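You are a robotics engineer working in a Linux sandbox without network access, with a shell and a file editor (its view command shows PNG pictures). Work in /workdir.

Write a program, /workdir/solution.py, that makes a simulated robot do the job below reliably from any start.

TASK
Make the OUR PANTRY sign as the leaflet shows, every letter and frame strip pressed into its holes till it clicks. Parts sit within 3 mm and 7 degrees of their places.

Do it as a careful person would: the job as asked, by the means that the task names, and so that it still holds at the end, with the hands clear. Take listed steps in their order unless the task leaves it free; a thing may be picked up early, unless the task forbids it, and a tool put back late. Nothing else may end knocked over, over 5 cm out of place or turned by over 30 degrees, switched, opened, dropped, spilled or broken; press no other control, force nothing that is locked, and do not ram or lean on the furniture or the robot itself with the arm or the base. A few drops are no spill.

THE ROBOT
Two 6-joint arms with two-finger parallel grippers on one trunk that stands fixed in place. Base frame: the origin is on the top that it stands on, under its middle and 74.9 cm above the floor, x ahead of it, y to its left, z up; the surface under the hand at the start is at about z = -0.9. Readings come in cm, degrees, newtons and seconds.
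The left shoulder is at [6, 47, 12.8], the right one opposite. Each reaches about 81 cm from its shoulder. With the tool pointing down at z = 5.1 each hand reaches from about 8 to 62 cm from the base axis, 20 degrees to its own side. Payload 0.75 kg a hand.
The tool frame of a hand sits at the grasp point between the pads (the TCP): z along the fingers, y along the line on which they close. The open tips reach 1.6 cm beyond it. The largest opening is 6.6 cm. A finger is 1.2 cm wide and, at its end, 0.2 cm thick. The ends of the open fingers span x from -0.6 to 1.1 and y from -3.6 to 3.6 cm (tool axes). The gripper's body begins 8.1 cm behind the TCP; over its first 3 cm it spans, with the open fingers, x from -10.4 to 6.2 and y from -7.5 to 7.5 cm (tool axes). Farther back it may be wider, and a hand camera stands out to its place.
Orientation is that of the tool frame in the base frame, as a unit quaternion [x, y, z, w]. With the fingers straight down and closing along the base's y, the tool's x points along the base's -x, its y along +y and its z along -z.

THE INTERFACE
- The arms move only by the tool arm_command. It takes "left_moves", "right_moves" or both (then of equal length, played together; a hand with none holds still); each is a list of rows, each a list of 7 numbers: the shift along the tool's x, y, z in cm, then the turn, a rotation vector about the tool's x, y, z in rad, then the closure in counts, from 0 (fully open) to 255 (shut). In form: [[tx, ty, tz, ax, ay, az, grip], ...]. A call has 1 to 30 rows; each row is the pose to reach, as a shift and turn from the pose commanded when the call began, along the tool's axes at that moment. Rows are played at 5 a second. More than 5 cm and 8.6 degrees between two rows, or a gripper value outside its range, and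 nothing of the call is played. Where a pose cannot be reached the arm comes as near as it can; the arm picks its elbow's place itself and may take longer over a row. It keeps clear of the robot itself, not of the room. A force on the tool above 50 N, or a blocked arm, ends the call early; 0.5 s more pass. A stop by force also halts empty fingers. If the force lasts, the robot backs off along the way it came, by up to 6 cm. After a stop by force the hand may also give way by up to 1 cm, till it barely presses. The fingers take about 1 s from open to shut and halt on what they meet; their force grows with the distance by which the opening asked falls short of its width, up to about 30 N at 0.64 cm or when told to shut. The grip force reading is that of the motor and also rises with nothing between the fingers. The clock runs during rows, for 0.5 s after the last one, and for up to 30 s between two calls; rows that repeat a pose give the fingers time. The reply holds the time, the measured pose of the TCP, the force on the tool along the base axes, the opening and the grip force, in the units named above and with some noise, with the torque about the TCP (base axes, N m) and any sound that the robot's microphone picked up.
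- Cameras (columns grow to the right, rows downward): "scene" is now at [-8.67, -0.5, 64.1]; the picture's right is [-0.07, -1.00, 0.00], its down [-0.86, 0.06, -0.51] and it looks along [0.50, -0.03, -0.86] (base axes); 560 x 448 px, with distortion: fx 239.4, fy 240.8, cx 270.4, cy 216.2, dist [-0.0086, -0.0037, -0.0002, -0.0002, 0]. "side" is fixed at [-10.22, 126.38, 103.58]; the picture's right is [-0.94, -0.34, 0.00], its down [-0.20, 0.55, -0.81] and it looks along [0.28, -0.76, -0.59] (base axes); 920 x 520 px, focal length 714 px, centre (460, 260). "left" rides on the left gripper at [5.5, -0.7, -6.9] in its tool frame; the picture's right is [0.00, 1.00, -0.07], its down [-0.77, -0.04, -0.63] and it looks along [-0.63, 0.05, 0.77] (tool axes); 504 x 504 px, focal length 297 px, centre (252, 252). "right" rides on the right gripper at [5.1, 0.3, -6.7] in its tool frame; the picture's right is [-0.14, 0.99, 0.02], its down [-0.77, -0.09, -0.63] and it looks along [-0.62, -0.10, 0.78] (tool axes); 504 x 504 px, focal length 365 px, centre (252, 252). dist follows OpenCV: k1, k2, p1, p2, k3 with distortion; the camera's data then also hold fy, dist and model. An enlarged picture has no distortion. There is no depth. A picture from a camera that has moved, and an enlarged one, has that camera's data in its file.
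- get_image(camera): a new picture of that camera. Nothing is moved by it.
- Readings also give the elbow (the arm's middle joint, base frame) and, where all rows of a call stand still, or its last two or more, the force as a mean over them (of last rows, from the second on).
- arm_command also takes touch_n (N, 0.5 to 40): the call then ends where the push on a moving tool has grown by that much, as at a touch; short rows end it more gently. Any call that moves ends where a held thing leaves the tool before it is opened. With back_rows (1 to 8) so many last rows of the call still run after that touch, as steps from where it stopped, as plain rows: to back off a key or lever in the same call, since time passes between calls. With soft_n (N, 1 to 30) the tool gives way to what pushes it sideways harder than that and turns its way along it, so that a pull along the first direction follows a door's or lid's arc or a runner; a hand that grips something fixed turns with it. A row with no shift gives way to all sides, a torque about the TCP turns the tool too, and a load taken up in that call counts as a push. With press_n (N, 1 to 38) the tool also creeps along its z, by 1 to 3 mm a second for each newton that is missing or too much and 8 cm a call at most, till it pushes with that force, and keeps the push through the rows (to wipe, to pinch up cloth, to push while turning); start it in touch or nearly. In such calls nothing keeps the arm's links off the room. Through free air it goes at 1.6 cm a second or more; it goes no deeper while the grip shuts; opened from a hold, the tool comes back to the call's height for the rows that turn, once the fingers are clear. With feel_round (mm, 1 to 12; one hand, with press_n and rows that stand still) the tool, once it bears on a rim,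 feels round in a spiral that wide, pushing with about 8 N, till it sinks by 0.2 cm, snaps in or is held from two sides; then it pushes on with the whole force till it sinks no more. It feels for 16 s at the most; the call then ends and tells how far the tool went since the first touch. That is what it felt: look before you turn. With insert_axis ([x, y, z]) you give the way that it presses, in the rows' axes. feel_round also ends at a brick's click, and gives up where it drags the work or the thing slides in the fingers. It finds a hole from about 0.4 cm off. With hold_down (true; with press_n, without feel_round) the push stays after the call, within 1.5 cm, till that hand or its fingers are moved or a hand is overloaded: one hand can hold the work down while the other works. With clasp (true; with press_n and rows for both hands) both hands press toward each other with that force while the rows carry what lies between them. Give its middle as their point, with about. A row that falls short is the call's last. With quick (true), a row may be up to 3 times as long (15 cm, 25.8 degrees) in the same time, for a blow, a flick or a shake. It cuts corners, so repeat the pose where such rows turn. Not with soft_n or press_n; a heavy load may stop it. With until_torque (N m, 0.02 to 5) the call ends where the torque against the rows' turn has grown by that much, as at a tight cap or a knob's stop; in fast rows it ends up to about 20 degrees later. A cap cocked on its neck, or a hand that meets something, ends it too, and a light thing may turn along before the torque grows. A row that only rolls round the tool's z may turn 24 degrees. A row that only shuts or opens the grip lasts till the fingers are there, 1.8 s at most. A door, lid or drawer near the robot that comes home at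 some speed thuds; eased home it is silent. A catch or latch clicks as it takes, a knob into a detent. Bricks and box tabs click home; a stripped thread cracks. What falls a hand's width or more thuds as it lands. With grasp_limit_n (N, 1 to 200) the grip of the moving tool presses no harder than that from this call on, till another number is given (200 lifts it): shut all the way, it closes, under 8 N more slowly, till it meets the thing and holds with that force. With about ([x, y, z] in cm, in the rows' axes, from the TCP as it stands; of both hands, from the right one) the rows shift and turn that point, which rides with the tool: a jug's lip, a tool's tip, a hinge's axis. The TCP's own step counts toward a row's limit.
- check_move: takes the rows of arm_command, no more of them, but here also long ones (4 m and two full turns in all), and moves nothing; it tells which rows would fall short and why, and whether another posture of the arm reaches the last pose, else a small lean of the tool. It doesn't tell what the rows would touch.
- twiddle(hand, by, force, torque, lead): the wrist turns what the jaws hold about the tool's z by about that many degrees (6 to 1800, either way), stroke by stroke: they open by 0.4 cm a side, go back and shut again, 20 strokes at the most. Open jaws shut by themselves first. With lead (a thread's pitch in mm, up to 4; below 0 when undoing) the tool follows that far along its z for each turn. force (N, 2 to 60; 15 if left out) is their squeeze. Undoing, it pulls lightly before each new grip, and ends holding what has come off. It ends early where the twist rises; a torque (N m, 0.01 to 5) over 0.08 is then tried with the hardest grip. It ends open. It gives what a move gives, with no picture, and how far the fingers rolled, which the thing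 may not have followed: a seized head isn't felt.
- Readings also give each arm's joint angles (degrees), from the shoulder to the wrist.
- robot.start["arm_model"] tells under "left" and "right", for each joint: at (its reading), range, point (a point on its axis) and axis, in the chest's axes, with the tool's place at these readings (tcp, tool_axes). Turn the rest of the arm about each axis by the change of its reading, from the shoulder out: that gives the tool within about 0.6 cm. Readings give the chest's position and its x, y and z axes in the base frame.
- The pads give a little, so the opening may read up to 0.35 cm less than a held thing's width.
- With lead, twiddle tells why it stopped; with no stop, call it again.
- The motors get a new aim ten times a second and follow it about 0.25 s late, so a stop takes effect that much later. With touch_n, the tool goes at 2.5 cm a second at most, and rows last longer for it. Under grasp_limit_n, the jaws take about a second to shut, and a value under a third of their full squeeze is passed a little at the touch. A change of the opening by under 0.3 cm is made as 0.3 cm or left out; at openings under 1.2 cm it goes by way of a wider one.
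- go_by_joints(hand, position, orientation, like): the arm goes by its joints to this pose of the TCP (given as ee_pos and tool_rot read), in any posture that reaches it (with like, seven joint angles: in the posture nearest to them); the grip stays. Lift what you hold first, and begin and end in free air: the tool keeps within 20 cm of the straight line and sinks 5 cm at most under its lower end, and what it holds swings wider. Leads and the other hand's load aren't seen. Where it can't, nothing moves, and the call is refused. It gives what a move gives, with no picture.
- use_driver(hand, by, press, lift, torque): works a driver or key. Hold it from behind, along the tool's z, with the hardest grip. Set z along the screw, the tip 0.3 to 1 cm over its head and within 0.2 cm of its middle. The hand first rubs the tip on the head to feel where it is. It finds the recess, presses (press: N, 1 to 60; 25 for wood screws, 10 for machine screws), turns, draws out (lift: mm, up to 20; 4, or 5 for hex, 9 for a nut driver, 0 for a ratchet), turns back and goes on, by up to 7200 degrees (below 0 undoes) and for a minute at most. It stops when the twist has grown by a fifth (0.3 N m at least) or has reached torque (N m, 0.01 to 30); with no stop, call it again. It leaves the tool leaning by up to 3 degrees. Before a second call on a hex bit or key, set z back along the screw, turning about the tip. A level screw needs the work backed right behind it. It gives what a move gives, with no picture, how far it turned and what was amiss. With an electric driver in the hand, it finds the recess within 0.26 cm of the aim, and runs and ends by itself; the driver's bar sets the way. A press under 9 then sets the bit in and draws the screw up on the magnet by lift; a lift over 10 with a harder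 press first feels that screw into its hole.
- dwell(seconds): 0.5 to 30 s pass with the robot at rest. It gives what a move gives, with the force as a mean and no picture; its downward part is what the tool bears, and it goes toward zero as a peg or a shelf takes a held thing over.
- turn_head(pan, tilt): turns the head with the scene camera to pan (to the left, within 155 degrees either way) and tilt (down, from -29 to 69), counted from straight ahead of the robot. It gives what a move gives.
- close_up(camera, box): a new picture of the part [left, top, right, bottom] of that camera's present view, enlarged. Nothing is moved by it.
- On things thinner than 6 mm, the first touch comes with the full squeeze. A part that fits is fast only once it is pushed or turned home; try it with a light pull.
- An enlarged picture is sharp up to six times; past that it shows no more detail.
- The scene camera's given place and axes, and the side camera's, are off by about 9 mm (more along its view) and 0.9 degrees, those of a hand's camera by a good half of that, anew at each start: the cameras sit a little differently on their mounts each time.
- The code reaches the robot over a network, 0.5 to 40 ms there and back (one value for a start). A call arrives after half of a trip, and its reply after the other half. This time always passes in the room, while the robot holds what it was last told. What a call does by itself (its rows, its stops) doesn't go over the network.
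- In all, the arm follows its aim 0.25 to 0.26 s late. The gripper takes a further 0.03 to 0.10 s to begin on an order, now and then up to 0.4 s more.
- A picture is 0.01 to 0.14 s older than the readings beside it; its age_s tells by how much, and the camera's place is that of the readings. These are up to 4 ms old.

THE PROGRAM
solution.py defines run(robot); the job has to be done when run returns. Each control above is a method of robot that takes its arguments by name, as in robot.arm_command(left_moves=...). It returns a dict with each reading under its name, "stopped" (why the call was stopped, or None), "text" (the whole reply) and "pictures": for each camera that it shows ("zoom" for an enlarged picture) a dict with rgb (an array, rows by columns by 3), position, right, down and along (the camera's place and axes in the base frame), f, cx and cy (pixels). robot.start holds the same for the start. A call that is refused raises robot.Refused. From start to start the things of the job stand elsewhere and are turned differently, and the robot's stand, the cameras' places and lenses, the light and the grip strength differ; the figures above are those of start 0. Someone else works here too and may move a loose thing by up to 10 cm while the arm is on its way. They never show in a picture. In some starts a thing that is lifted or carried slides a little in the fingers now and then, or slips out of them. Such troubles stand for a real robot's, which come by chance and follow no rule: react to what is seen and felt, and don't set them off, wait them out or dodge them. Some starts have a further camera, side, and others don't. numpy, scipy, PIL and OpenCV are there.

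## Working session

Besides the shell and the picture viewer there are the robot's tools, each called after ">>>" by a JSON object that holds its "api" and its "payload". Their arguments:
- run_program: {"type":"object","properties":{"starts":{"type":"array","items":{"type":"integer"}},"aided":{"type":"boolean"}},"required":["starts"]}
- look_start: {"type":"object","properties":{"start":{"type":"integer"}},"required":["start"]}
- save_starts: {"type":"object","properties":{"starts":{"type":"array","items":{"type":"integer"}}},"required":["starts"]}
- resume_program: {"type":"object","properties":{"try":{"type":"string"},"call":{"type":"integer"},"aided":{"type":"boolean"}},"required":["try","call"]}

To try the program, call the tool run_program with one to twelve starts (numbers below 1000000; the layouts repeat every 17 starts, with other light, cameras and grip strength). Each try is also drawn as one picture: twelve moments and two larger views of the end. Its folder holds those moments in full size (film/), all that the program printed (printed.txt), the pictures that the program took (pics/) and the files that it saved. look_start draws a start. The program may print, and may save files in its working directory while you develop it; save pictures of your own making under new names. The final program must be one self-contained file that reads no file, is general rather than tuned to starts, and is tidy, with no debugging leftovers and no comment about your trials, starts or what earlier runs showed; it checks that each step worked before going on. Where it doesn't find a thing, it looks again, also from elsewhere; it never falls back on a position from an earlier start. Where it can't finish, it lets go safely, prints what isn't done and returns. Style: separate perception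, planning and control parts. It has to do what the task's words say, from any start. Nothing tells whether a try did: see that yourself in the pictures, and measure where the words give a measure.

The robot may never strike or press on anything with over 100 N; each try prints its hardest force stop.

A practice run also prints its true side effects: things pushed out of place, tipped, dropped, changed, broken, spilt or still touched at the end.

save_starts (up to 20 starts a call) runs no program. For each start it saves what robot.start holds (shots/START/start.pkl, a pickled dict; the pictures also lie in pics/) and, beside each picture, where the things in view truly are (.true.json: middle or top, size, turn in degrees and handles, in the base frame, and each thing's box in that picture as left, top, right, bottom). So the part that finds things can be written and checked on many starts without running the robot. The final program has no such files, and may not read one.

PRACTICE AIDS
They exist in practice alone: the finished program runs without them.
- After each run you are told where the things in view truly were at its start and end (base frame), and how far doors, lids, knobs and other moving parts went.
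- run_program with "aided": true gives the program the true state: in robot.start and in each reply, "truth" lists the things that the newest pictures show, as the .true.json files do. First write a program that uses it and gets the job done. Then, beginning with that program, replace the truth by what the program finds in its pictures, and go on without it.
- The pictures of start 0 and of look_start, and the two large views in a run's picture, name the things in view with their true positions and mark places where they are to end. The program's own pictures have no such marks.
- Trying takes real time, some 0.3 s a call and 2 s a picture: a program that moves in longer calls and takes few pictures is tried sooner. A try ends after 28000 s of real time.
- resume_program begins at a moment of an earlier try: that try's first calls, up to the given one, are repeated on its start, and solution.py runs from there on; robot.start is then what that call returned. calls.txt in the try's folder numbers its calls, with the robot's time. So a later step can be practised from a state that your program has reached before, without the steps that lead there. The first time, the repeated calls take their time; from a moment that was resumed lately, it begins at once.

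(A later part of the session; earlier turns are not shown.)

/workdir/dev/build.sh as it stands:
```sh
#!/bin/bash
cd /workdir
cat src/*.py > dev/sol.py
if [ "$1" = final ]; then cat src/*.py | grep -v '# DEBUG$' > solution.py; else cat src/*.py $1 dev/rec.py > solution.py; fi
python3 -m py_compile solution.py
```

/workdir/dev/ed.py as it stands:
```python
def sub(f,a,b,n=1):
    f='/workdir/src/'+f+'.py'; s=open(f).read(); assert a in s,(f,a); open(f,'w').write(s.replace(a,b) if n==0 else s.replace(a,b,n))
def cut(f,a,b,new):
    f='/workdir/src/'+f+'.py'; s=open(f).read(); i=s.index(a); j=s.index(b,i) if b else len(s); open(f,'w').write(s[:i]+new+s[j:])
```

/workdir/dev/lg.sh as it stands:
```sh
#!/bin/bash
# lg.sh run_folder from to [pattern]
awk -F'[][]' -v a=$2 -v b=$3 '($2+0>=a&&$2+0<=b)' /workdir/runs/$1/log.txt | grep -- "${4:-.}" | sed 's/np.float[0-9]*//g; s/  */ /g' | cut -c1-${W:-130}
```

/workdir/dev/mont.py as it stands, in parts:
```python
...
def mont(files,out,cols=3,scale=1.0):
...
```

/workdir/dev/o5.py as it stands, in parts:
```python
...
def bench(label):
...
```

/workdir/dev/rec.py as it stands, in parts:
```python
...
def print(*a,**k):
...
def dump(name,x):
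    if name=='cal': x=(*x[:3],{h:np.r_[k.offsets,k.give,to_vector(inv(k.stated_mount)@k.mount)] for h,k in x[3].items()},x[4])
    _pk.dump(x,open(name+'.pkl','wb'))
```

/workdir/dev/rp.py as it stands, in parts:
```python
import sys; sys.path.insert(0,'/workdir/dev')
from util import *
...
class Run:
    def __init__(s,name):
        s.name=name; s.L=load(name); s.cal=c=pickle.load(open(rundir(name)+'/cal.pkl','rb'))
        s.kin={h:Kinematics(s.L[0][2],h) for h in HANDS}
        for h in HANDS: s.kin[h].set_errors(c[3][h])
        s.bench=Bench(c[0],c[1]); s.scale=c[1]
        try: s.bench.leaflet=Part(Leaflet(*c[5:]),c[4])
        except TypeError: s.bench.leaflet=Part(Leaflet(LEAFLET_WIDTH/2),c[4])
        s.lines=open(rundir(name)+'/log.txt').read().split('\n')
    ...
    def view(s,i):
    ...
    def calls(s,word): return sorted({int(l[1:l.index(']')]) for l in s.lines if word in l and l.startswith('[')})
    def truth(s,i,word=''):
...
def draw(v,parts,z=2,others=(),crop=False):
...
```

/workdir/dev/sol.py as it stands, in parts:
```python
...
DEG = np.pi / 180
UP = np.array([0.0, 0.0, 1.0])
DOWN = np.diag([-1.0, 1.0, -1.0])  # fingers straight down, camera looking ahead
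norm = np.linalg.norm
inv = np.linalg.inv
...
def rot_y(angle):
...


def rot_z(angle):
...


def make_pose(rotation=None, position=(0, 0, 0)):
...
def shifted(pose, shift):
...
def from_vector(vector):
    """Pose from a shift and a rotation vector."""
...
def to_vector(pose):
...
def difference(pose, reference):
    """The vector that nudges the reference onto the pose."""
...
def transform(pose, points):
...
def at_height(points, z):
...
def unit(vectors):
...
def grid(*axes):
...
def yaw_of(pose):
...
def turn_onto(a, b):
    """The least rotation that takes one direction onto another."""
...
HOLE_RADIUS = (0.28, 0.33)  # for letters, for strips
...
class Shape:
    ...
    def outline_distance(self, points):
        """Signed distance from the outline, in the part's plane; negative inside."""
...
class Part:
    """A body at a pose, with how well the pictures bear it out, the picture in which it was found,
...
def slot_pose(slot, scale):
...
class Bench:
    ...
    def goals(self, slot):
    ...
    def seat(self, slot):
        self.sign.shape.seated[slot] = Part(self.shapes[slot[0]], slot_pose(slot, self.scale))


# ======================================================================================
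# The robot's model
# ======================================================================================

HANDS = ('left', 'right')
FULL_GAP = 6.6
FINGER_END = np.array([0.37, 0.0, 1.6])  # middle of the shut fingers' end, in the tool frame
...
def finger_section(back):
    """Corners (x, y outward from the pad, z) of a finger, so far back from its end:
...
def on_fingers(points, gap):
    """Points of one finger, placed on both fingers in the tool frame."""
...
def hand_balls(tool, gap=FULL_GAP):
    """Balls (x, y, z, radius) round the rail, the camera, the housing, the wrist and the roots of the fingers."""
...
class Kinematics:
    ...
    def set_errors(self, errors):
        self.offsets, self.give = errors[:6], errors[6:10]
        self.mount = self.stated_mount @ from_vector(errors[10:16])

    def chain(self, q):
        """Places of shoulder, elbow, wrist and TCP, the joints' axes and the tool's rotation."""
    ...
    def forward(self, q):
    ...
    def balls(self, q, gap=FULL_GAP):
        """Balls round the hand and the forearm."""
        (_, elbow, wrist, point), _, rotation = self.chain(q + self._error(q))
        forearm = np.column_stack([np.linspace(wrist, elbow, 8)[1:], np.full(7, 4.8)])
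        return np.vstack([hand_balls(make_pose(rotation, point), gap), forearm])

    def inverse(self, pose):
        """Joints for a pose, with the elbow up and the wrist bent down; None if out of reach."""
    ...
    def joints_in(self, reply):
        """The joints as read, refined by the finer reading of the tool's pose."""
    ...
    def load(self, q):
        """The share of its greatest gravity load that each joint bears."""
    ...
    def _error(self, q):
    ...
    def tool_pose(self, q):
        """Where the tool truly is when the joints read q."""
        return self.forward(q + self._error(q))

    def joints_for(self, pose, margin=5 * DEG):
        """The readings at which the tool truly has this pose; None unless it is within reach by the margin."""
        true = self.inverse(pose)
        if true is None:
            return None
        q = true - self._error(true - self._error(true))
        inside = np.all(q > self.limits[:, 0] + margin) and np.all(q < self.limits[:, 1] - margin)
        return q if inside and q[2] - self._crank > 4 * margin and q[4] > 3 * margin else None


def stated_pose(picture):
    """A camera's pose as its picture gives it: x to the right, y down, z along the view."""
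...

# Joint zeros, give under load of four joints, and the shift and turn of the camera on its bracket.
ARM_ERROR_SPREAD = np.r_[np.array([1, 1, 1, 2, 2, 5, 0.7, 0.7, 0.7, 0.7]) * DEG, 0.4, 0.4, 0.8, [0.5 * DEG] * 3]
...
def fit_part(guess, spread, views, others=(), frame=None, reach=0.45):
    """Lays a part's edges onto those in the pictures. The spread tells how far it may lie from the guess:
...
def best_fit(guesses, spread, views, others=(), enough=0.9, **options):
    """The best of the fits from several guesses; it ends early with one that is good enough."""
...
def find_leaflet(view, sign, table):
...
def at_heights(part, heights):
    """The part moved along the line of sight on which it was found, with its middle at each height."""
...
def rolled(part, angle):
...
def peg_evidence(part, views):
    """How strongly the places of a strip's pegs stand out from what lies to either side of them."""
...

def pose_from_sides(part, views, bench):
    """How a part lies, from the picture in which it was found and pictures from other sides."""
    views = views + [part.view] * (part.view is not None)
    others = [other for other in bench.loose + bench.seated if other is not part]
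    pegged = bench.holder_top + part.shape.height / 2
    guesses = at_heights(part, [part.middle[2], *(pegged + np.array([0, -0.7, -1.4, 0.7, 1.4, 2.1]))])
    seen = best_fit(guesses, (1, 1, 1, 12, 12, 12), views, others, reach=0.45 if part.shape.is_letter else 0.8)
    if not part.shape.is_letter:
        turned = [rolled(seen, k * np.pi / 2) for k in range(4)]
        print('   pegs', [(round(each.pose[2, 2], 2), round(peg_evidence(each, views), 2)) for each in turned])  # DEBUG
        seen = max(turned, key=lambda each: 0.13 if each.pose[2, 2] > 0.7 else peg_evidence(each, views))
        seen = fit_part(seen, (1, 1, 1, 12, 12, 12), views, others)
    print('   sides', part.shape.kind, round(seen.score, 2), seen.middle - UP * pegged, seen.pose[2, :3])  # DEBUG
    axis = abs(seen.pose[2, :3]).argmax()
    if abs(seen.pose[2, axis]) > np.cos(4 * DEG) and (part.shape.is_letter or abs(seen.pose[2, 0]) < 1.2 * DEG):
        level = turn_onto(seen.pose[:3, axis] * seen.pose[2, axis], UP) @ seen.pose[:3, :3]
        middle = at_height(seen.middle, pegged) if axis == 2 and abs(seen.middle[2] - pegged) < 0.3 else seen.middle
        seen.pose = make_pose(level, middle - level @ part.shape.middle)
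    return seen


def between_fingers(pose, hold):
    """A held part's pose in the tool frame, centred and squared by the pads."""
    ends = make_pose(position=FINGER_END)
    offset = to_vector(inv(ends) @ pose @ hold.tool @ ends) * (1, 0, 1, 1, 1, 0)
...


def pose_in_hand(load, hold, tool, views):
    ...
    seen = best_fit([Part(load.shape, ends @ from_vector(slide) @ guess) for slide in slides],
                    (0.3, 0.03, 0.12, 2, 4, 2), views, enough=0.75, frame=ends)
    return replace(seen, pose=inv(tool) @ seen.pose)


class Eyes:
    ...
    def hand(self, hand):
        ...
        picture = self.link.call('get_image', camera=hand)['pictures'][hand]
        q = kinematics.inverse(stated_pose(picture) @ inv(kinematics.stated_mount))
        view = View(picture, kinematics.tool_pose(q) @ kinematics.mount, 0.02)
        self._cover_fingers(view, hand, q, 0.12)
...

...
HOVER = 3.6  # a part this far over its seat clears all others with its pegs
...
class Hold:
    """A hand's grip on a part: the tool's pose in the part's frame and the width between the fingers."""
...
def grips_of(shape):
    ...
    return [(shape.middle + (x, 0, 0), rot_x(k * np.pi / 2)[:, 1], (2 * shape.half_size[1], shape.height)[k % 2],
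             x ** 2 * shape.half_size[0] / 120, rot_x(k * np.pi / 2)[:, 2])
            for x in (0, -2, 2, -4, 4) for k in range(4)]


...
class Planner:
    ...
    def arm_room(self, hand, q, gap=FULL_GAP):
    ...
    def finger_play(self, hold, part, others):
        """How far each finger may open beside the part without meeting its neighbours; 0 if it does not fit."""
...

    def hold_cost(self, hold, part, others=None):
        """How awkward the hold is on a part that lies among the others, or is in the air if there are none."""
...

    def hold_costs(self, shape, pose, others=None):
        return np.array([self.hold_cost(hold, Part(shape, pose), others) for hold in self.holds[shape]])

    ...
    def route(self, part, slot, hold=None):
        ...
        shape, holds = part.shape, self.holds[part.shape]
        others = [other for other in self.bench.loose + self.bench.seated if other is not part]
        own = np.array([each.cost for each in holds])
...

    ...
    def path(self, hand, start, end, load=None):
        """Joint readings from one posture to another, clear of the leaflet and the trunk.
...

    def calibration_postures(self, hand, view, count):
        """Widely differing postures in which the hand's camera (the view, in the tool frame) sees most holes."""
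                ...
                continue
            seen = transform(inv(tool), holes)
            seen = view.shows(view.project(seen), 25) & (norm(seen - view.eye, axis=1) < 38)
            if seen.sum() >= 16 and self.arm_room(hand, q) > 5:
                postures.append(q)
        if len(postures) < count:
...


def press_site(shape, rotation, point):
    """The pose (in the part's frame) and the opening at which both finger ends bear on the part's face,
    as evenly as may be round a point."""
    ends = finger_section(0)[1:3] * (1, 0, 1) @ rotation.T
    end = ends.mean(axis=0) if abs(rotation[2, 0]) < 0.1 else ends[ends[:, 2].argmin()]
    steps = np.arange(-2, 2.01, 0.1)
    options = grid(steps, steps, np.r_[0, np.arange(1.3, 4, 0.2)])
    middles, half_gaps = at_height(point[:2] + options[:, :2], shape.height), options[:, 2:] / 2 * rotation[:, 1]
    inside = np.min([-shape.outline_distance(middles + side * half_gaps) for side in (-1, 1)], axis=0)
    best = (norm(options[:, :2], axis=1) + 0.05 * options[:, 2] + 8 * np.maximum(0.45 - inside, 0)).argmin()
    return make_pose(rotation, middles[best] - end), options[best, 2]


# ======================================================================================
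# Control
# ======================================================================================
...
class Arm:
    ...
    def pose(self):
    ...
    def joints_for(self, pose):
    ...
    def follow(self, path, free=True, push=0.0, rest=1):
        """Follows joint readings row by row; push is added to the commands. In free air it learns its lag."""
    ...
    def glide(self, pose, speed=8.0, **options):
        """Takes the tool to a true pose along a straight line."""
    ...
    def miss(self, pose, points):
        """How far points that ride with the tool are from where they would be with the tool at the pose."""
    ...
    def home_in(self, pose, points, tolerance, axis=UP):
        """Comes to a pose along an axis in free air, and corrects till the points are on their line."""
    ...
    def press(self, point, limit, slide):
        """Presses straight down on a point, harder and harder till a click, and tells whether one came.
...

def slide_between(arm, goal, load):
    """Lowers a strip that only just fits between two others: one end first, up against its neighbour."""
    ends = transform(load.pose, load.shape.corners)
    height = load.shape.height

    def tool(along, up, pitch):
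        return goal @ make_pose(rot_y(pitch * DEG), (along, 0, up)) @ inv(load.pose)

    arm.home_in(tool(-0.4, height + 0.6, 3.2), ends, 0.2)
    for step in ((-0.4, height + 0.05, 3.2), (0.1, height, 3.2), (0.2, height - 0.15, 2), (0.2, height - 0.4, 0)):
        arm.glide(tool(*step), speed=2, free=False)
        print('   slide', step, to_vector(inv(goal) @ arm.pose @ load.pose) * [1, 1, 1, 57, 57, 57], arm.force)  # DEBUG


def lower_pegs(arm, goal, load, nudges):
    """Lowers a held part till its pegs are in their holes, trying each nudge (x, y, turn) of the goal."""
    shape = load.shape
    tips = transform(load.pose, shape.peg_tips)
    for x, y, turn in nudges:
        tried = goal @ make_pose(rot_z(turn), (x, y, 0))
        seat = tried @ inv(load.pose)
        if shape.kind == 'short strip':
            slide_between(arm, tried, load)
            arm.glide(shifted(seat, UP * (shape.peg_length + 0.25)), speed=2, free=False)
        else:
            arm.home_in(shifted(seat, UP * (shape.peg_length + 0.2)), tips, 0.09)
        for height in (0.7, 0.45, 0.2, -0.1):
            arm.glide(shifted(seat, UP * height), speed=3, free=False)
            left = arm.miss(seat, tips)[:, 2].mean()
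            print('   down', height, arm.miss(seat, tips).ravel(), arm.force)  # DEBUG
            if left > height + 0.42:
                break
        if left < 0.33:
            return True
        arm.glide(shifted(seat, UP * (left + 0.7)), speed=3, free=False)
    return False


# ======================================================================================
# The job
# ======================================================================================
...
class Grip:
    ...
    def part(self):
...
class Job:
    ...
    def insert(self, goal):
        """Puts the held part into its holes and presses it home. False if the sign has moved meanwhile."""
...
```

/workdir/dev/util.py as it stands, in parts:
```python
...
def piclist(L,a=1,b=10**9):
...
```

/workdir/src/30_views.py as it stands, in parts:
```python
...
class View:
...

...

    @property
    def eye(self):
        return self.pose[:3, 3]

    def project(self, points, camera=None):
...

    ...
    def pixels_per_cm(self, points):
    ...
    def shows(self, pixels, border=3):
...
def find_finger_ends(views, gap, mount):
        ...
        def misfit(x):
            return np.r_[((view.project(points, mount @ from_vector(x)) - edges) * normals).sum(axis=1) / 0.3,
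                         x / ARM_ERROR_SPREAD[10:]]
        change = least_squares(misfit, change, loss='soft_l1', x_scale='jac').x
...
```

```bash
cd /workdir && cat > /tmp/e.py <<'EOF'
import sys; sys.path.insert(0,'/workdir/dev')
from ed import *
sub('20_robot',"        self.mount = self.stated_mount @ from_vector(errors[10:16])\n","""        self.mount = self.stated_mount @ from_vector(errors[10:16])
        self.stand = shifted(from_vector(np.r_[errors[16:], 0]), self.shoulder) @ make_pose(position=-self.shoulder)
""")
sub('20_robot',"""        (_, elbow, wrist, point), _, rotation = self.chain(q + self._error(q))
        forearm = np.column_stack([np.linspace(wrist, elbow, 8)[1:], np.full(7, 4.8)])
        return np.vstack([hand_balls(make_pose(rotation, point), gap), forearm])
""","""        (_, elbow, wrist, point), _, rotation = self.chain(q + self._error(q))
        forearm = np.column_stack([transform(self.stand, np.linspace(wrist, elbow, 8)[1:]), np.full(7, 4.8)])
        return np.vstack([hand_balls(self.stand @ make_pose(rotation, point), gap), forearm])
""")
sub('20_robot',"return self.forward(q + self._error(q))","return self.stand @ self.forward(q + self._error(q))")
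sub('20_robot',"true = self.inverse(pose)","true = self.inverse(inv(self.stand) @ pose)")
cut('20_robot',"# Joint zeros, give",None,"""ARM_ERROR_SPREAD = np.concatenate([
    np.radians([1, 1, 1, 2, 2, 5]),  # the joints' zeros
    np.radians([0.7] * 4),  # the give of four joints under load
    [0.4, 0.4, 0.8], np.radians([0.5] * 3),  # the shift and turn of the camera on its bracket
    [0.1] * 3, np.radians([0.5] * 2)])  # the shift and tilt of the arm's stand


""")
sub('30_views',"ARM_ERROR_SPREAD[10:]","ARM_ERROR_SPREAD[10:16]")
sub('31_parts',"""        q = kinematics.inverse(stated_pose(picture) @ inv(kinematics.stated_mount))
""","""        q = (kinematics.joints_in(self.link.readings)
             + kinematics.inverse(stated_pose(picture) @ inv(kinematics.stated_mount))) / 2
""")
sub('40_planning',"""            seen = transform(inv(tool), holes)
            seen = view.shows(view.project(seen), 25) & (norm(seen - view.eye, axis=1) < 38)
            if seen.sum() >= 16 and self.arm_room(hand, q) > 5:
""","""            local, steepness = transform(inv(tool), holes), unit(transform(tool, view.eye) - holes)[:, 2]
            plain = 2 * HOLE_RADIUS[0] * steepness * view.pixels_per_cm(local) > 3.0
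            if (view.shows(view.project(local), 25) & plain).sum() >= 14 and self.arm_room(hand, q) > 5:
""")
EOF
python3 /tmp/e.py; sed -i "s/s.kin\[h\].set_errors(c\[3\]\[h\])/s.kin[h].set_errors(np.r_[c[3][h],np.zeros(21-len(c[3][h]))])/" dev/rp.py
python3 - <<'EOF'
s=open('/workdir/dev/rec.py').read()
s=s.replace("to_vector(inv(k.stated_mount)@k.mount)]","to_vector(inv(k.stated_mount)@k.mount),to_vector(shifted(k.stand@make_pose(position=k.shoulder),-k.shoulder))[:5]]")
open('/workdir/dev/rec.py','w').write(s)
EOF
dev/build.sh; python3 dev/p6.py 9_3 10_0 10_7 10_16 10_2 10_6 10_8 | cut -c1-170
```

```text
9_3 misfit 0.39 [ 0.72  0.06 -0.07] 0.02 scene [-0.04  0.01 -0.01 -0.   -0.    0.  ]
   l 18:0.4 20:0.3 25:0.2 18:0.3 14:0.2 21:0.6 21:0.6 20:0.6 22:0.4 fe [-0.01  0.   -0.01 -0.    0.   -0.  ] mount [-0.37 -0.5   0.46  0.73  0.37  0.32]
   r 17:0.4 21:0.5 22:0.3 19:0.4 21:0.2 20:0.4 21:0.4 19:0.3 18:0.3 fe [-0.    0.02  0.01  0.01  0.02 -0.01] mount [-0.27 -0.28  0.98 -0.29 -0.1   0.1 ]
10_0 misfit 0.51 [ 0.44 -0.1  -0.02] -0.04 scene [ 0.07  0.04 -0.01  0.   -0.01 -0.01]
   l 15:0.6 14:0.7 18:0.4 17:0.2 13:0.3 15:0.3 19:0.3 19:0.3 fe [-0.02 -0.01 -0.02 -0.02 -0.01  0.01] mount [-0.11 -0.15 -0.03  0.03 -0.14 -0.09]
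   r 24:0.6 15:0.8 20:0.5 17:0.5 22:0.8 18:0.9 20:0.2 19:0.4 19:0.5 fe [ 0.02 -0.01 -0.    0.02 -0.01 -0.01] mount [ 0.79  0.55 -0.07 -0.19 -0.09 -0.13]
10_7 misfit 0.44 [-0.39 -0.03 -0.13] 0.03 scene [ 0.03 -0.04  0.   -0.    0.   -0.  ]
   l 22:0.3 12:0.3 15:0.5 15:0.4 20:0.4 19:0.5 20:0.4 16:0.4 15:0.4 fe [-0.01  0.01 -0.03 -0.01  0.01  0.02] mount [ 0.38  0.26  1.64 -0.03  0.64  0.2 ]
   r 20:0.4 22:0.3 19:0.5 22:0.5 17:0.5 22:0.4 18:0.4 24:0.3 16:0.8 fe [-0.02  0.    0.01 -0.01  0.   -0.02] mount [-0.23 -0.31 -0.02  0.13  0.12  0.31]
10_16 misfit 0.41 [-0.17  0.07 -0.07] 0.01 scene [-0.04 -0.08  0.01 -0.01  0.01 -0.01]
   l 19:0.2 20:0.3 14:0.3 21:0.4 14:0.3 20:0.5 15:0.6 16:0.3 20:0.3 fe [ 0.01 -0.   -0.02 -0.   -0.    0.01] mount [ 0.06  0.1  -0.07  0.2   0.23 -0.08]
   r 18:0.5 18:0.3 19:0.5 16:0.4 19:0.3 18:0.6 17:0.4 17:0.3 19:0.6 fe [ 0.    0.01  0.01 -0.03  0.01 -0.02] mount [ 0.02  0.06  0.52  0.21  0.2  -0.51]
10_2 misfit 0.42 [-0.11  0.18  0.02] 0.01 scene [-0.04 -0.04  0.01 -0.01  0.   -0.01]
   l 18:0.2 17:0.5 19:0.3 16:0.2 16:0.3 22:0.2 21:0.4 16:0.5 20:0.4 fe [-0.01 -0.01 -0.02 -0.02 -0.01  0.  ] mount [-0.68 -0.44 -0.4  -0.36 -0.29 -0.2 ]
   r 18:0.5 18:0.5 17:0.5 17:0.4 17:0.4 19:0.5 24:0.5 24:0.3 22:0.5 fe [-0.04  0.02  0.01 -0.01  0.02 -0.01] mount [-0.09  0.39  0.87 -0.7  -0.36  0.31]
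10_6 misfit 0.42 [-0.24  0.   -0.05] 0.06 scene [ 0.08  0.05  0.01  0.   -0.01  0.01]
   l 18:0.4 20:0.4 21:0.5 17:0.4 23:0.2 20:0.4 14:0.4 18:0.6 19:0.5 fe [ 0.01  0.   -0.03 -0.    0.    0.01] mount [-0.09 -0.43  0.82  0.11  0.27 -0.04]
   r 14:0.5 19:0.3 23:0.2 16:0.4 17:0.4 14:0.2 20:0.4 14:0.5 22:0.5 fe [-0.04  0.01  0.01 -0.02  0.01 -0.02] mount [ 0.33  0.32 -0.98  0.36  0.12  0.31]
10_8 misfit 0.54 [-0.4   0.13  0.02] 0.01 scene [ 0.    0.01  0.01  0.01 -0.   -0.  ]
   l 19:0.1 19:0.5 21:0.4 24:0.3 21:0.5 18:0.4 21:0.3 16:0.4 17:0.6 fe [ 0.04 -0.01 -0.01  0.02 -0.01  0.01] mount [ 0.36 -0.07  0.01  0.2   0.05 -0.24]
   r 17:0.6 18:0.3 12:0.5 20:0.6 21:0.5 15:0.6 16:0.8 20:1.2 21:0.3 fe [-0.03  0.02  0.   -0.02  0.02 -0.01] mount [ 0.34 -0.12 -0.11  0.51  0.2   0.23]
```

```bash
cd /workdir && W=150 dev/lg.sh 010_start0 76 420 "=====\| load\| sign\|hover\|grasp\|route\|down -0.1" | head -64
```

```text
[76] sign 1.0 [-0.01 0.01 0. 0. -0. 0. ]
[78] route insert left 1.6 3.8989974746299816 [ 0. 0.26 -0.97]
[80] hover 0.8 [-0.03 -0.01 -0.02 0.02 -0.02 -0.04]
[87] grasp [-0.06 0.07 -0.03] [-0.08 0.09 -0.03] 0.45 -0.1389974746299818 [-0.23 0.04 0.02]
[91] sign 1.0 [ 0.02 0. -0. 0. -0. 0. ] 1.0 [-0.02 -0.03 0. -0. 0.07 -0.04]
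[91] load 0.95 [ 0. 0.04 -0.06 0.39 0.93 -0.1 ]
[104] down -0.1 [ 0.05 -0.09 0.61 0.06 -0.1 0.63] [-0.6 2.2 9.1]
[109] sign 1.0 [ 0. -0. -0. 0. -0. -0.] 1.0 [-0.01 -0. 0. -0. 0.04 -0.04]
[109] load 0.94 [ 0. -0.01 0.01 -0.44 -0.4 -0.13]
[116] down -0.1 [ 0.05 -0.12 0.62 0.06 -0.12 0.63] [ 0.8 -0.4 13.2]
[123] down -0.1 [ 0.15 -0.05 0.17 0.16 -0.06 0.17] [ 2.1 -0.6 0.2]
[132] ===== ('R', 4.825, 3.615, 0) 201.6
[132] route insert left 1.6 4.185688465411598 [-0.26 0. -0.97]
[134] hover 0.82 [-0. 0.01 -0.01 -0.02 -0.01 -0.08]
[140] grasp [-0.05 0.01 0.06] [-0.01 0.06 0.02] 0.6 0.004311534588402388 [ 0.08 -0.04 3.38]
[144] sign 1.0 [-0.04 0.12 -0. 0. -0. -0.09] 0.96 [ 0.02 -0.06 0.04 -0.02 0.12 0. ]
[144] load 0.88 [ 0.07 0.02 -0.08 0.13 -0.57 1.53]
[164] sign 1.0 [-0. -0. -0. 0. -0. 0.02] 0.95 [ 0.02 -0.05 0.05 0.01 0.1 -0. ]
[164] load 0.88 [ 0.01 0. 0.02 -0.16 -0.78 0.06]
[172] down -0.1 [ 0. -0.03 0.59 0.01 -0.02 0.59] [-1.7 4.4 5.7]
[190] sign 1.0 [ 0.01 0.01 -0. 0. -0. -0. ] 0.97 [-0. -0.05 0.04 -0.01 0.11 0.01]
[190] load 0.91 [ 0.03 0. 0.06 0.01 -1.88 0.15]
[206] down -0.1 [-0.05 -0.08 0.07 -0.03 -0.07 0.06] [0.5 0.4 3. ]
[224] ===== ('O', -4.79, 3.64, 0) 309.5
[224] route insert left 2.9 4.5010485552713755 [-0.71 0. -0.71]
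[226] hover 0.84 [-0. -0.01 -0.02 0.02 -0. 0.21]
[232] grasp [-0.01 0.03 0.03] [-0.01 0.03 0.02] 0.6 -0.20104855527137566 [-1.64 2.17 2.16]
[236] sign 1.0 [ 0.01 0.08 -0. 0. -0. -0.09] 0.95 [ 0.02 -0.09 0.09 -0.17 0.04 0.06]
[236] load 0.93 [ 0. 0. -0.01 0.42 0.4 0.35]
[254] sign 1.0 [-0.04 0.05 -0. 0. -0. -0.01] 0.95 [ 0.01 -0.09 0.06 -0.16 0.05 0.08]
[254] load 0.93 [-0. 0.01 -0. 0.47 0.33 -0.42]
[262] down -0.1 [ 0.04 -0.02 0.18 0.04 -0.02 0.17] [-1.4 5.1 3.7]
[270] ===== ('A', -7.01, -3.67, 0) 366.3
[270] route insert left 0.6 3.7174265138016245 [-0.08 0.25 -0.97]
[273] hover 0.9 [-0.04 -0.02 -0.02 -0. -0.03 -0.01]
[279] grasp [-0.05 0.07 0.05] [-0.03 0.08 0.01] 0.6 -0.11742651380162439 [ 0.1 -0.41 4.12]
[283] sign 0.85 [-0.01 -0.01 -0. 0. -0. -0.01] 0.97 [ 0.01 0.01 -0.02 -0.02 0.06 -0.01]
[283] load 0.87 [-0.02 0.08 -0.07 0.31 -0.32 0.08]
[289] down -0.1 [ 0.01 -0.09 0.07 0.01 -0.09 0.08] [-1.8 2.3 4.2]
[311] ===== ('N', -2.34, -3.66, 0) 422.6
[311] route insert left 1.0 4.223913930849147 [ 0. 0. -1.]
[313] hover 0.68 [-0.01 0.03 -0.02 -0. 0.01 -0.13]
[319] grasp [0.01 0.06 0.03] [0.15 0.01 0.18] 0.6 -0.013913930849146716 [ 2.42 -0.65 -0.76]
[323] sign 0.83 [-0.01 0.01 0. 0. -0. 0.01] 0.87 [-0. 0.02 -0.01 -0.08 0.01 -0.01]
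[323] load 0.71 [ 0.16 -0.06 -0.04 -0.01 0.33 -2.18]
[331] down -0.1 [0.03 0.01 0.08 0.04 0.02 0.08] [-1.7 2.9 1.9]
[339] ===== ('P', -11.69, -3.73, 0) 458.2
[339] route insert left 2.0 4.319477594443018 [-0.5 0. -0.87]
[341] hover 0.76 [-0.01 0. -0.01 0.01 0. -0.06]
[347] grasp [ 0.04 -0.01 0.06] [ 0. -0.03 -0.02] 0.6 -0.0494775944430188 [ 0.85 -2.14 5.7 ]
[351] sign 0.81 [-0.01 0.01 0. 0. -0. 0.05] 0.8 [ 0.05 -0.02 0.03 -0.09 -0.06 0.02]
[351] load 0.93 [ 0.06 0.01 -0.1 0.38 -1.13 0.74]
[367] down -0.1 [ 0.07 -0.12 0.59 0.07 -0.11 0.57] [-3.1 2.2 9.5]
[372] sign 0.82 [ 0.01 -0.01 0. 0. -0. -0.03] 0.79 [ 0.03 -0.03 0.02 -0.09 -0.08 0.04]
[372] load 0.93 [ 0.03 0.01 0.03 -0.03 -1.8 0.12]
[379] down -0.1 [ 0.09 -0.08 0.56 0.07 -0.07 0.55] [-2.9 4.1 7.2]
[401] sign 0.83 [ 0.02 -0.02 0. 0. 0. -0.02] 0.81 [ 0.03 -0.01 0.03 -0.08 -0.06 0.04]
[401] load 0.97 [ 0.02 0. 0.05 -0.08 -1.51 0.13]
[407] down -0.1 [ 0.17 -0.01 0.59 0.17 -0.01 0.56] [-2.9 0.9 12.6]
[414] down -0.1 [ 0. -0.18 -0.02 -0.01 -0.18 -0.01] [-1.8 1.6 3.9]
[420] ===== ('R', 7.075, -3.675, 0) 553.4
```

```bash
cd /workdir && cat > dev/p10.py <<'EOF'
from p6 import *
R=Run('10_0'); ims=[]
for i in (91,144,351):
    j=[a for a,c in piclist(R.L,1,i+1) if c=='left'][-1]; v=R.view(j); im=draw(v,[R.bench.sign],3)
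    gap=R.readings['left_finger_gap']
    for back in (0,1,2.5):
      for P in on_fingers(finger_section(back),gap):
        for uv in v.project(transform(v.tool,P)): cv2.circle(im,tuple(np.int32(((uv+.5)*3-.5)*16)),30,(0,0,255),-1,cv2.LINE_AA,4)
    c=np.int32(v.project(transform(v.tool,FINGER_END))*3); ims.append(im[c[1]-420:c[1]+280,c[0]-400:c[0]+400]); print(v.f,gap)
mont(ims,'dev/a.jpg',3,.75)
EOF
python3 dev/p10.py
```

```text
297.3 3.76
297.3 4.19
297.3 4.27
```

View /workdir/dev/a.jpg

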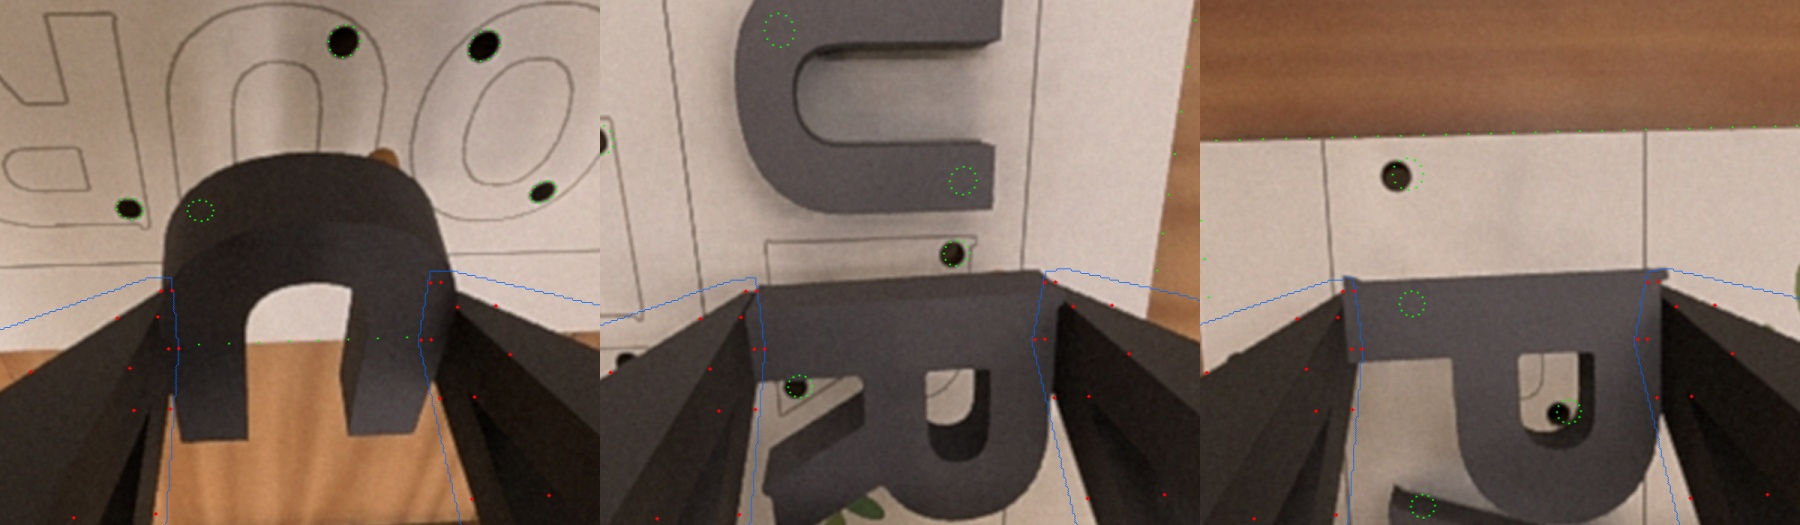

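```bash
cd /workdir && cat > /tmp/e.py <<'EOF'
import sys; sys.path.insert(0,'/workdir/dev')
from ed import *
cut('50_control','def slide_between(',None,'''def slide_between(arm, goal, load):
    """Lowers a strip that only just fits between two others: one end first, up against its neighbour."""
    ends = transform(load.pose, load.shape.corners)
    height = load.shape.height

    def tool(along, up, pitch):
        return goal @ make_pose(rot_y(pitch * DEG), (along, 0, up)) @ inv(load.pose)

    arm.home_in(tool(-0.4, height + 0.6, 3.2), ends, 0.2)
    for step in ((-0.4, height + 0.05, 3.2), (0.1, height, 3.2), (0.2, height - 0.15, 2), (0.15, height - 0.5, 0)):
        arm.glide(tool(*step), speed=2, free=False)
        print('   slide', step, to_vector(inv(goal) @ arm.pose @ load.pose) * [1, 1, 1, 57, 57, 57], arm.force)  # DEBUG
    arm.glide(tool(0, load.shape.peg_length + 0.2, 0), speed=2, free=False)


def feel_for_holes(arm, goal, load, height, radius):
    """Circles a held part round its goal and twists it to and fro, while its pegs bear lightly on the sign."""
    lever = norm(np.diff(load.shape.pegs, axis=0))
    path = []
    for angle in np.linspace(0, 4 * np.pi, 21)[1:]:
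        reach = radius * min(angle / 2, 1, (4 * np.pi - angle) / 2)
        step = make_pose(rot_z(reach / lever * np.sin(1.5 * angle)), at_height(reach * rot_z(angle)[:, 0], height))
        path.append(arm.joints_for(goal @ step @ inv(load.pose)))
    for stretch in np.array_split(path, 4):
        arm.follow(stretch, free=False, rest=0)
        yield


def lower_pegs(arm, goal, load):
    """Lowers a held part onto its goal, and tells whether its pegs went into their holes."""
    shape, seat, clicks = load.shape, goal @ inv(load.pose), arm.link.clicks
    tips = transform(load.pose, shape.peg_tips)

    def left():
        return arm.miss(seat, tips)[:, 2].mean() * (arm.link.clicks == clicks)

    def descend(heights):
        for height in heights:
            arm.glide(shifted(seat, UP * height), speed=3, free=False)
            print('   down', height, arm.miss(seat, tips).ravel(), arm.force)  # DEBUG
            if left() > height + (0.42 if left() < shape.peg_length + 0.15 else 1.1):
                break
        return left() < 0.36

    if shape.kind == 'short strip':
        slide_between(arm, goal, load)
    else:
        arm.home_in(shifted(seat, UP * (shape.peg_length + 0.2)), tips, 0.09)
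    if descend((0.7, 0.45, 0.2, -0.1)):
        return True
    for radius in (0.25, 0.5):
        if left() < shape.peg_length + 0.6:
            for _ in feel_for_holes(arm, goal, load, 0.1, radius):
                print('   feel', radius, arm.miss(seat, tips).ravel(), arm.force)  # DEBUG
                if left() < 0.42:
                    break
            if descend([-0.1]):
                return True
    return False


''')
# planning
sub('40_planning',"x ** 2 * shape.half_size[0] / 120, rot_x","abs(x) * 0.6 + x ** 2 * shape.half_size[0] / 120, rot_x")
cut('40_planning','    def hold_cost(','    def hold_costs(','''    def posture_cost(self, hand, tool, gap, rise):
        """How awkward it is for a hand to take a pose, and to rise from there."""
        kinematics = self.kinematics[hand]
        q = kinematics.joints_for(tool)
        outward = at_height(unit(tool[:2, 3] - kinematics.shoulder[:2]) * 0.5, rise)
        if q is None or abs(q[5]) > 168 * DEG or kinematics.joints_for(shifted(tool, outward)) is None:
            return np.inf
        room = self.arm_room(hand, q, gap)
        if room < -0.3:
            return np.inf
        return max(2.5 - room, 0) ** 2 + max(55 - q[2] / DEG, 0) / 12 + 0.1 * abs(q[5])

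    def hold_cost(self, hold, part, others=None):
        """How awkward the hold is on a part that lies among the others, or is in the air if there are none."""
        tool = part.pose @ hold.tool
        if tool[2, 2] > (-0.5 if others is None else -0.64):
            return np.inf
        cost = self.posture_cost(hold.hand, tool, hold.width + 1, HOVER + 1)
        play = 0.6 if others is None or np.isinf(cost) else self.finger_play(hold, part, others)
        return cost + 4 * (0.6 - play) if play else np.inf

''')
cut('40_planning','def press_site(',None,'''def press_site(shape, rotation, point):
    """The tool's pose (in the part's frame) and opening at which both finger ends bear on the part's face,
    as evenly as may be round a point, and how far that falls short."""
    ends = finger_section(0)[1:3] * (1, 0, 1) @ rotation.T
    end = ends.mean(axis=0) if abs(rotation[2, 0]) < 0.1 else ends[ends[:, 2].argmin()]
    steps = np.arange(-2, 2.01, 0.1)
    options = grid(steps, steps, np.r_[0, np.arange(1.3, 4, 0.2)])
    middles, half_gaps = at_height(point[:2] + options[:, :2], shape.height), options[:, 2:] / 2 * rotation[:, 1]
    inside = np.min([-shape.outline_distance(middles + side * half_gaps) for side in (-1, 1)], axis=0)
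    costs = norm(options[:, :2], axis=1) + 0.05 * options[:, 2] + 8 * np.maximum(0.45 - inside, 0)
    best = costs.argmin()
    return make_pose(rotation, middles[best] - end), options[best, 2], costs[best]


''')
sub('40_planning','    def calibration_postures(','''    def press(self, part, point, busy_hand):
        """How to press on a point of a seated part with the finger ends, as a hold; None if no hand gets there."""
        options = []
        for turn, lean in grid(np.arange(0, 360, 30), (0, -15, 15, -30, 30, 45)) * DEG:
            tool, opening, cost = press_site(part.shape, rot_z(turn) @ DOWN @ rot_y(lean), point)
            for hand in HANDS:
                options.append(Hold(hand, tool, opening, 2 * cost + (lean / (20 * DEG)) ** 2 + (hand != busy_hand)
                                    + self.posture_cost(hand, part.pose @ tool, opening, HOVER)))
        return min((hold for hold in options if np.isfinite(hold.cost)), key=lambda hold: hold.cost, default=None)

    def calibration_postures(''')
# kit
cut('11_kit','    @property\n    def seated(self):','    @property\n    def open_slots','''    def part_in(self, slot):
        return Part(self.shapes[slot[0]], self.goals(slot)[0])

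    @property
    def seated(self):
        return [self.part_in(slot) for slot in self.sign.shape.seated]

''')
sub('11_kit',"        self.sign.shape.seated[slot] = Part(self.shapes[slot[0]], slot_pose(slot, self.scale))\n",'''        self.sign.shape.seated[slot] = Part(self.shapes[slot[0]], slot_pose(slot, self.scale))

    def unseat(self, slot):
        del self.sign.shape.seated[slot]

    def others(self, part):
        return [other for other in self.loose + self.seated if not np.allclose(other.pose, part.pose)]
''')
sub('40_planning',"others = [other for other in self.bench.loose + self.bench.seated if other is not part]","others = self.bench.others(part)")
cut('31_parts','def pose_from_sides(','def between_fingers(','''def levelled(part, bench):
    """The part laid level on its lowest face, and on its holder if it is about that high."""
    axis, pegged = abs(part.pose[2, :3]).argmax(), bench.holder_top + part.shape.height / 2
    level = turn_onto(part.pose[:3, axis] * part.pose[2, axis], UP) @ part.pose[:3, :3]
    middle = at_height(part.middle, pegged) if axis == 2 and abs(part.middle[2] - pegged) < 0.35 else part.middle
    return replace(part, pose=make_pose(level, middle - level @ part.shape.middle))


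def pose_from_sides(part, views, bench):
    """How a part lies, from the picture in which it was found and pictures from other sides."""
    views, others = views + [part.view] * (part.view is not None), bench.others(part)
    pegged = bench.holder_top + part.shape.height / 2
    guesses = at_heights(part, [part.middle[2], *(pegged + np.array([0, -0.7, -1.4, 0.7, 1.4, 2.1]))])
    seen = best_fit(guesses, (1, 1, 1, 12, 12, 12), views, others, reach=0.8 if part.shape.is_strip else 0.45)
    if part.shape.is_strip:
        turned = [rolled(seen, k * np.pi / 2) for k in range(4)]
        print('   pegs', [(round(each.pose[2, 2], 2), round(peg_evidence(each, views), 2)) for each in turned])  # DEBUG
        seen = max(turned, key=lambda each: 0.13 if each.pose[2, 2] > 0.7 else peg_evidence(each, views))
        seen = fit_part(seen, (1, 1, 1, 12, 12, 12), views, others)
    level = fit_part(levelled(seen, bench), (1, 1, 0.01, 0.001, 0.001, 5), views, others)
    print('   sides', part.shape.kind, round(seen.score, 2), seen.middle - UP * pegged, seen.pose[2, :3], round(level.score, 2))  # DEBUG
    nearly_level = norm(difference(level.pose, seen.pose)[3:]) < 7 * DEG
    return level if nearly_level and level.score > seen.score - 0.1 else seen


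''')
sub('31_parts',"(0.3, 0.03, 0.12, 2, 4, 2), views","(0.3, 0.03, 0.12, 1 if load.shape.is_strip else 2, 4, 2), views")
EOF
python3 /tmp/e.py; dev/build.sh
```

```text
(no output)
```

```bash
cd /workdir && cat > dev/p11.py <<'EOF'
from rp import *
ims=[]
for n in '9_3 10_0 10_2 10_6 10_7 10_8 10_16'.split():
    R=Run(n); b=R.bench; i=R.calls('leaflet')[-1]; v=R.view(i)
    T=[t for k in range(len(R.L)) for t in R.truth(k,'leaflet')][:1]
    lf=find_leaflet(v,b.sign,b.table)
    print(n,round(b.scale,3),[(t['centre'],t['size'],t['yaw']) for t in T],lf.middle,round(yaw_of(lf.pose)/DEG,1),round(lf.score,2),getattr(lf.shape,'half_size',0))
    ims.append(draw(v,[lf],2)[100:640])
mont(ims[:6],'dev/a.jpg',2,.75)
EOF
python3 dev/p11.py
```

```text
9_3 0.959 [([59.0, -5.5, 12.8], [42.0, 19.3, 26.5], -99.0)] [50.928 -2.26  -0.483] -8.7 0.62 [12. 21.]
10_0 0.956 [([65.6, -1.1, 12.4], [42.0, 19.3, 26.5], -93.0)] [56.912 -0.159 -0.888] -2.8 0.78 [12. 21.]
10_2 0.962 [([59.8, 5.3, 13.2], [42.0, 19.3, 26.5], -82.0)] [50.238  5.778 -0.12 ] 8.8 0.61 [12. 21.]
10_6 0.948 [([59.9, 1.2, 12.6], [42.0, 19.3, 26.5], -91.0)] [50.531  2.903 -0.645] -0.8 0.61 [12. 21.]
10_7 1.02 [([61.2, -6.4, 13.1], [42.0, 19.3, 26.5], -91.0)] [51.598 -6.509 -0.359] -0.5 0.78 [12. 21.]
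10_8 0.991 [([59.6, 9.0, 12.6], [42.0, 19.3, 26.5], -83.0)] [49.569 10.848 -0.632] 7.7 0.54 [12. 21.]
10_16 1.075 [([65.4, -1.8, 12.5], [42.0, 19.3, 26.5], -88.0)] [56.121 -5.372 -0.829] 2.1 0.62 [12. 21.]
```

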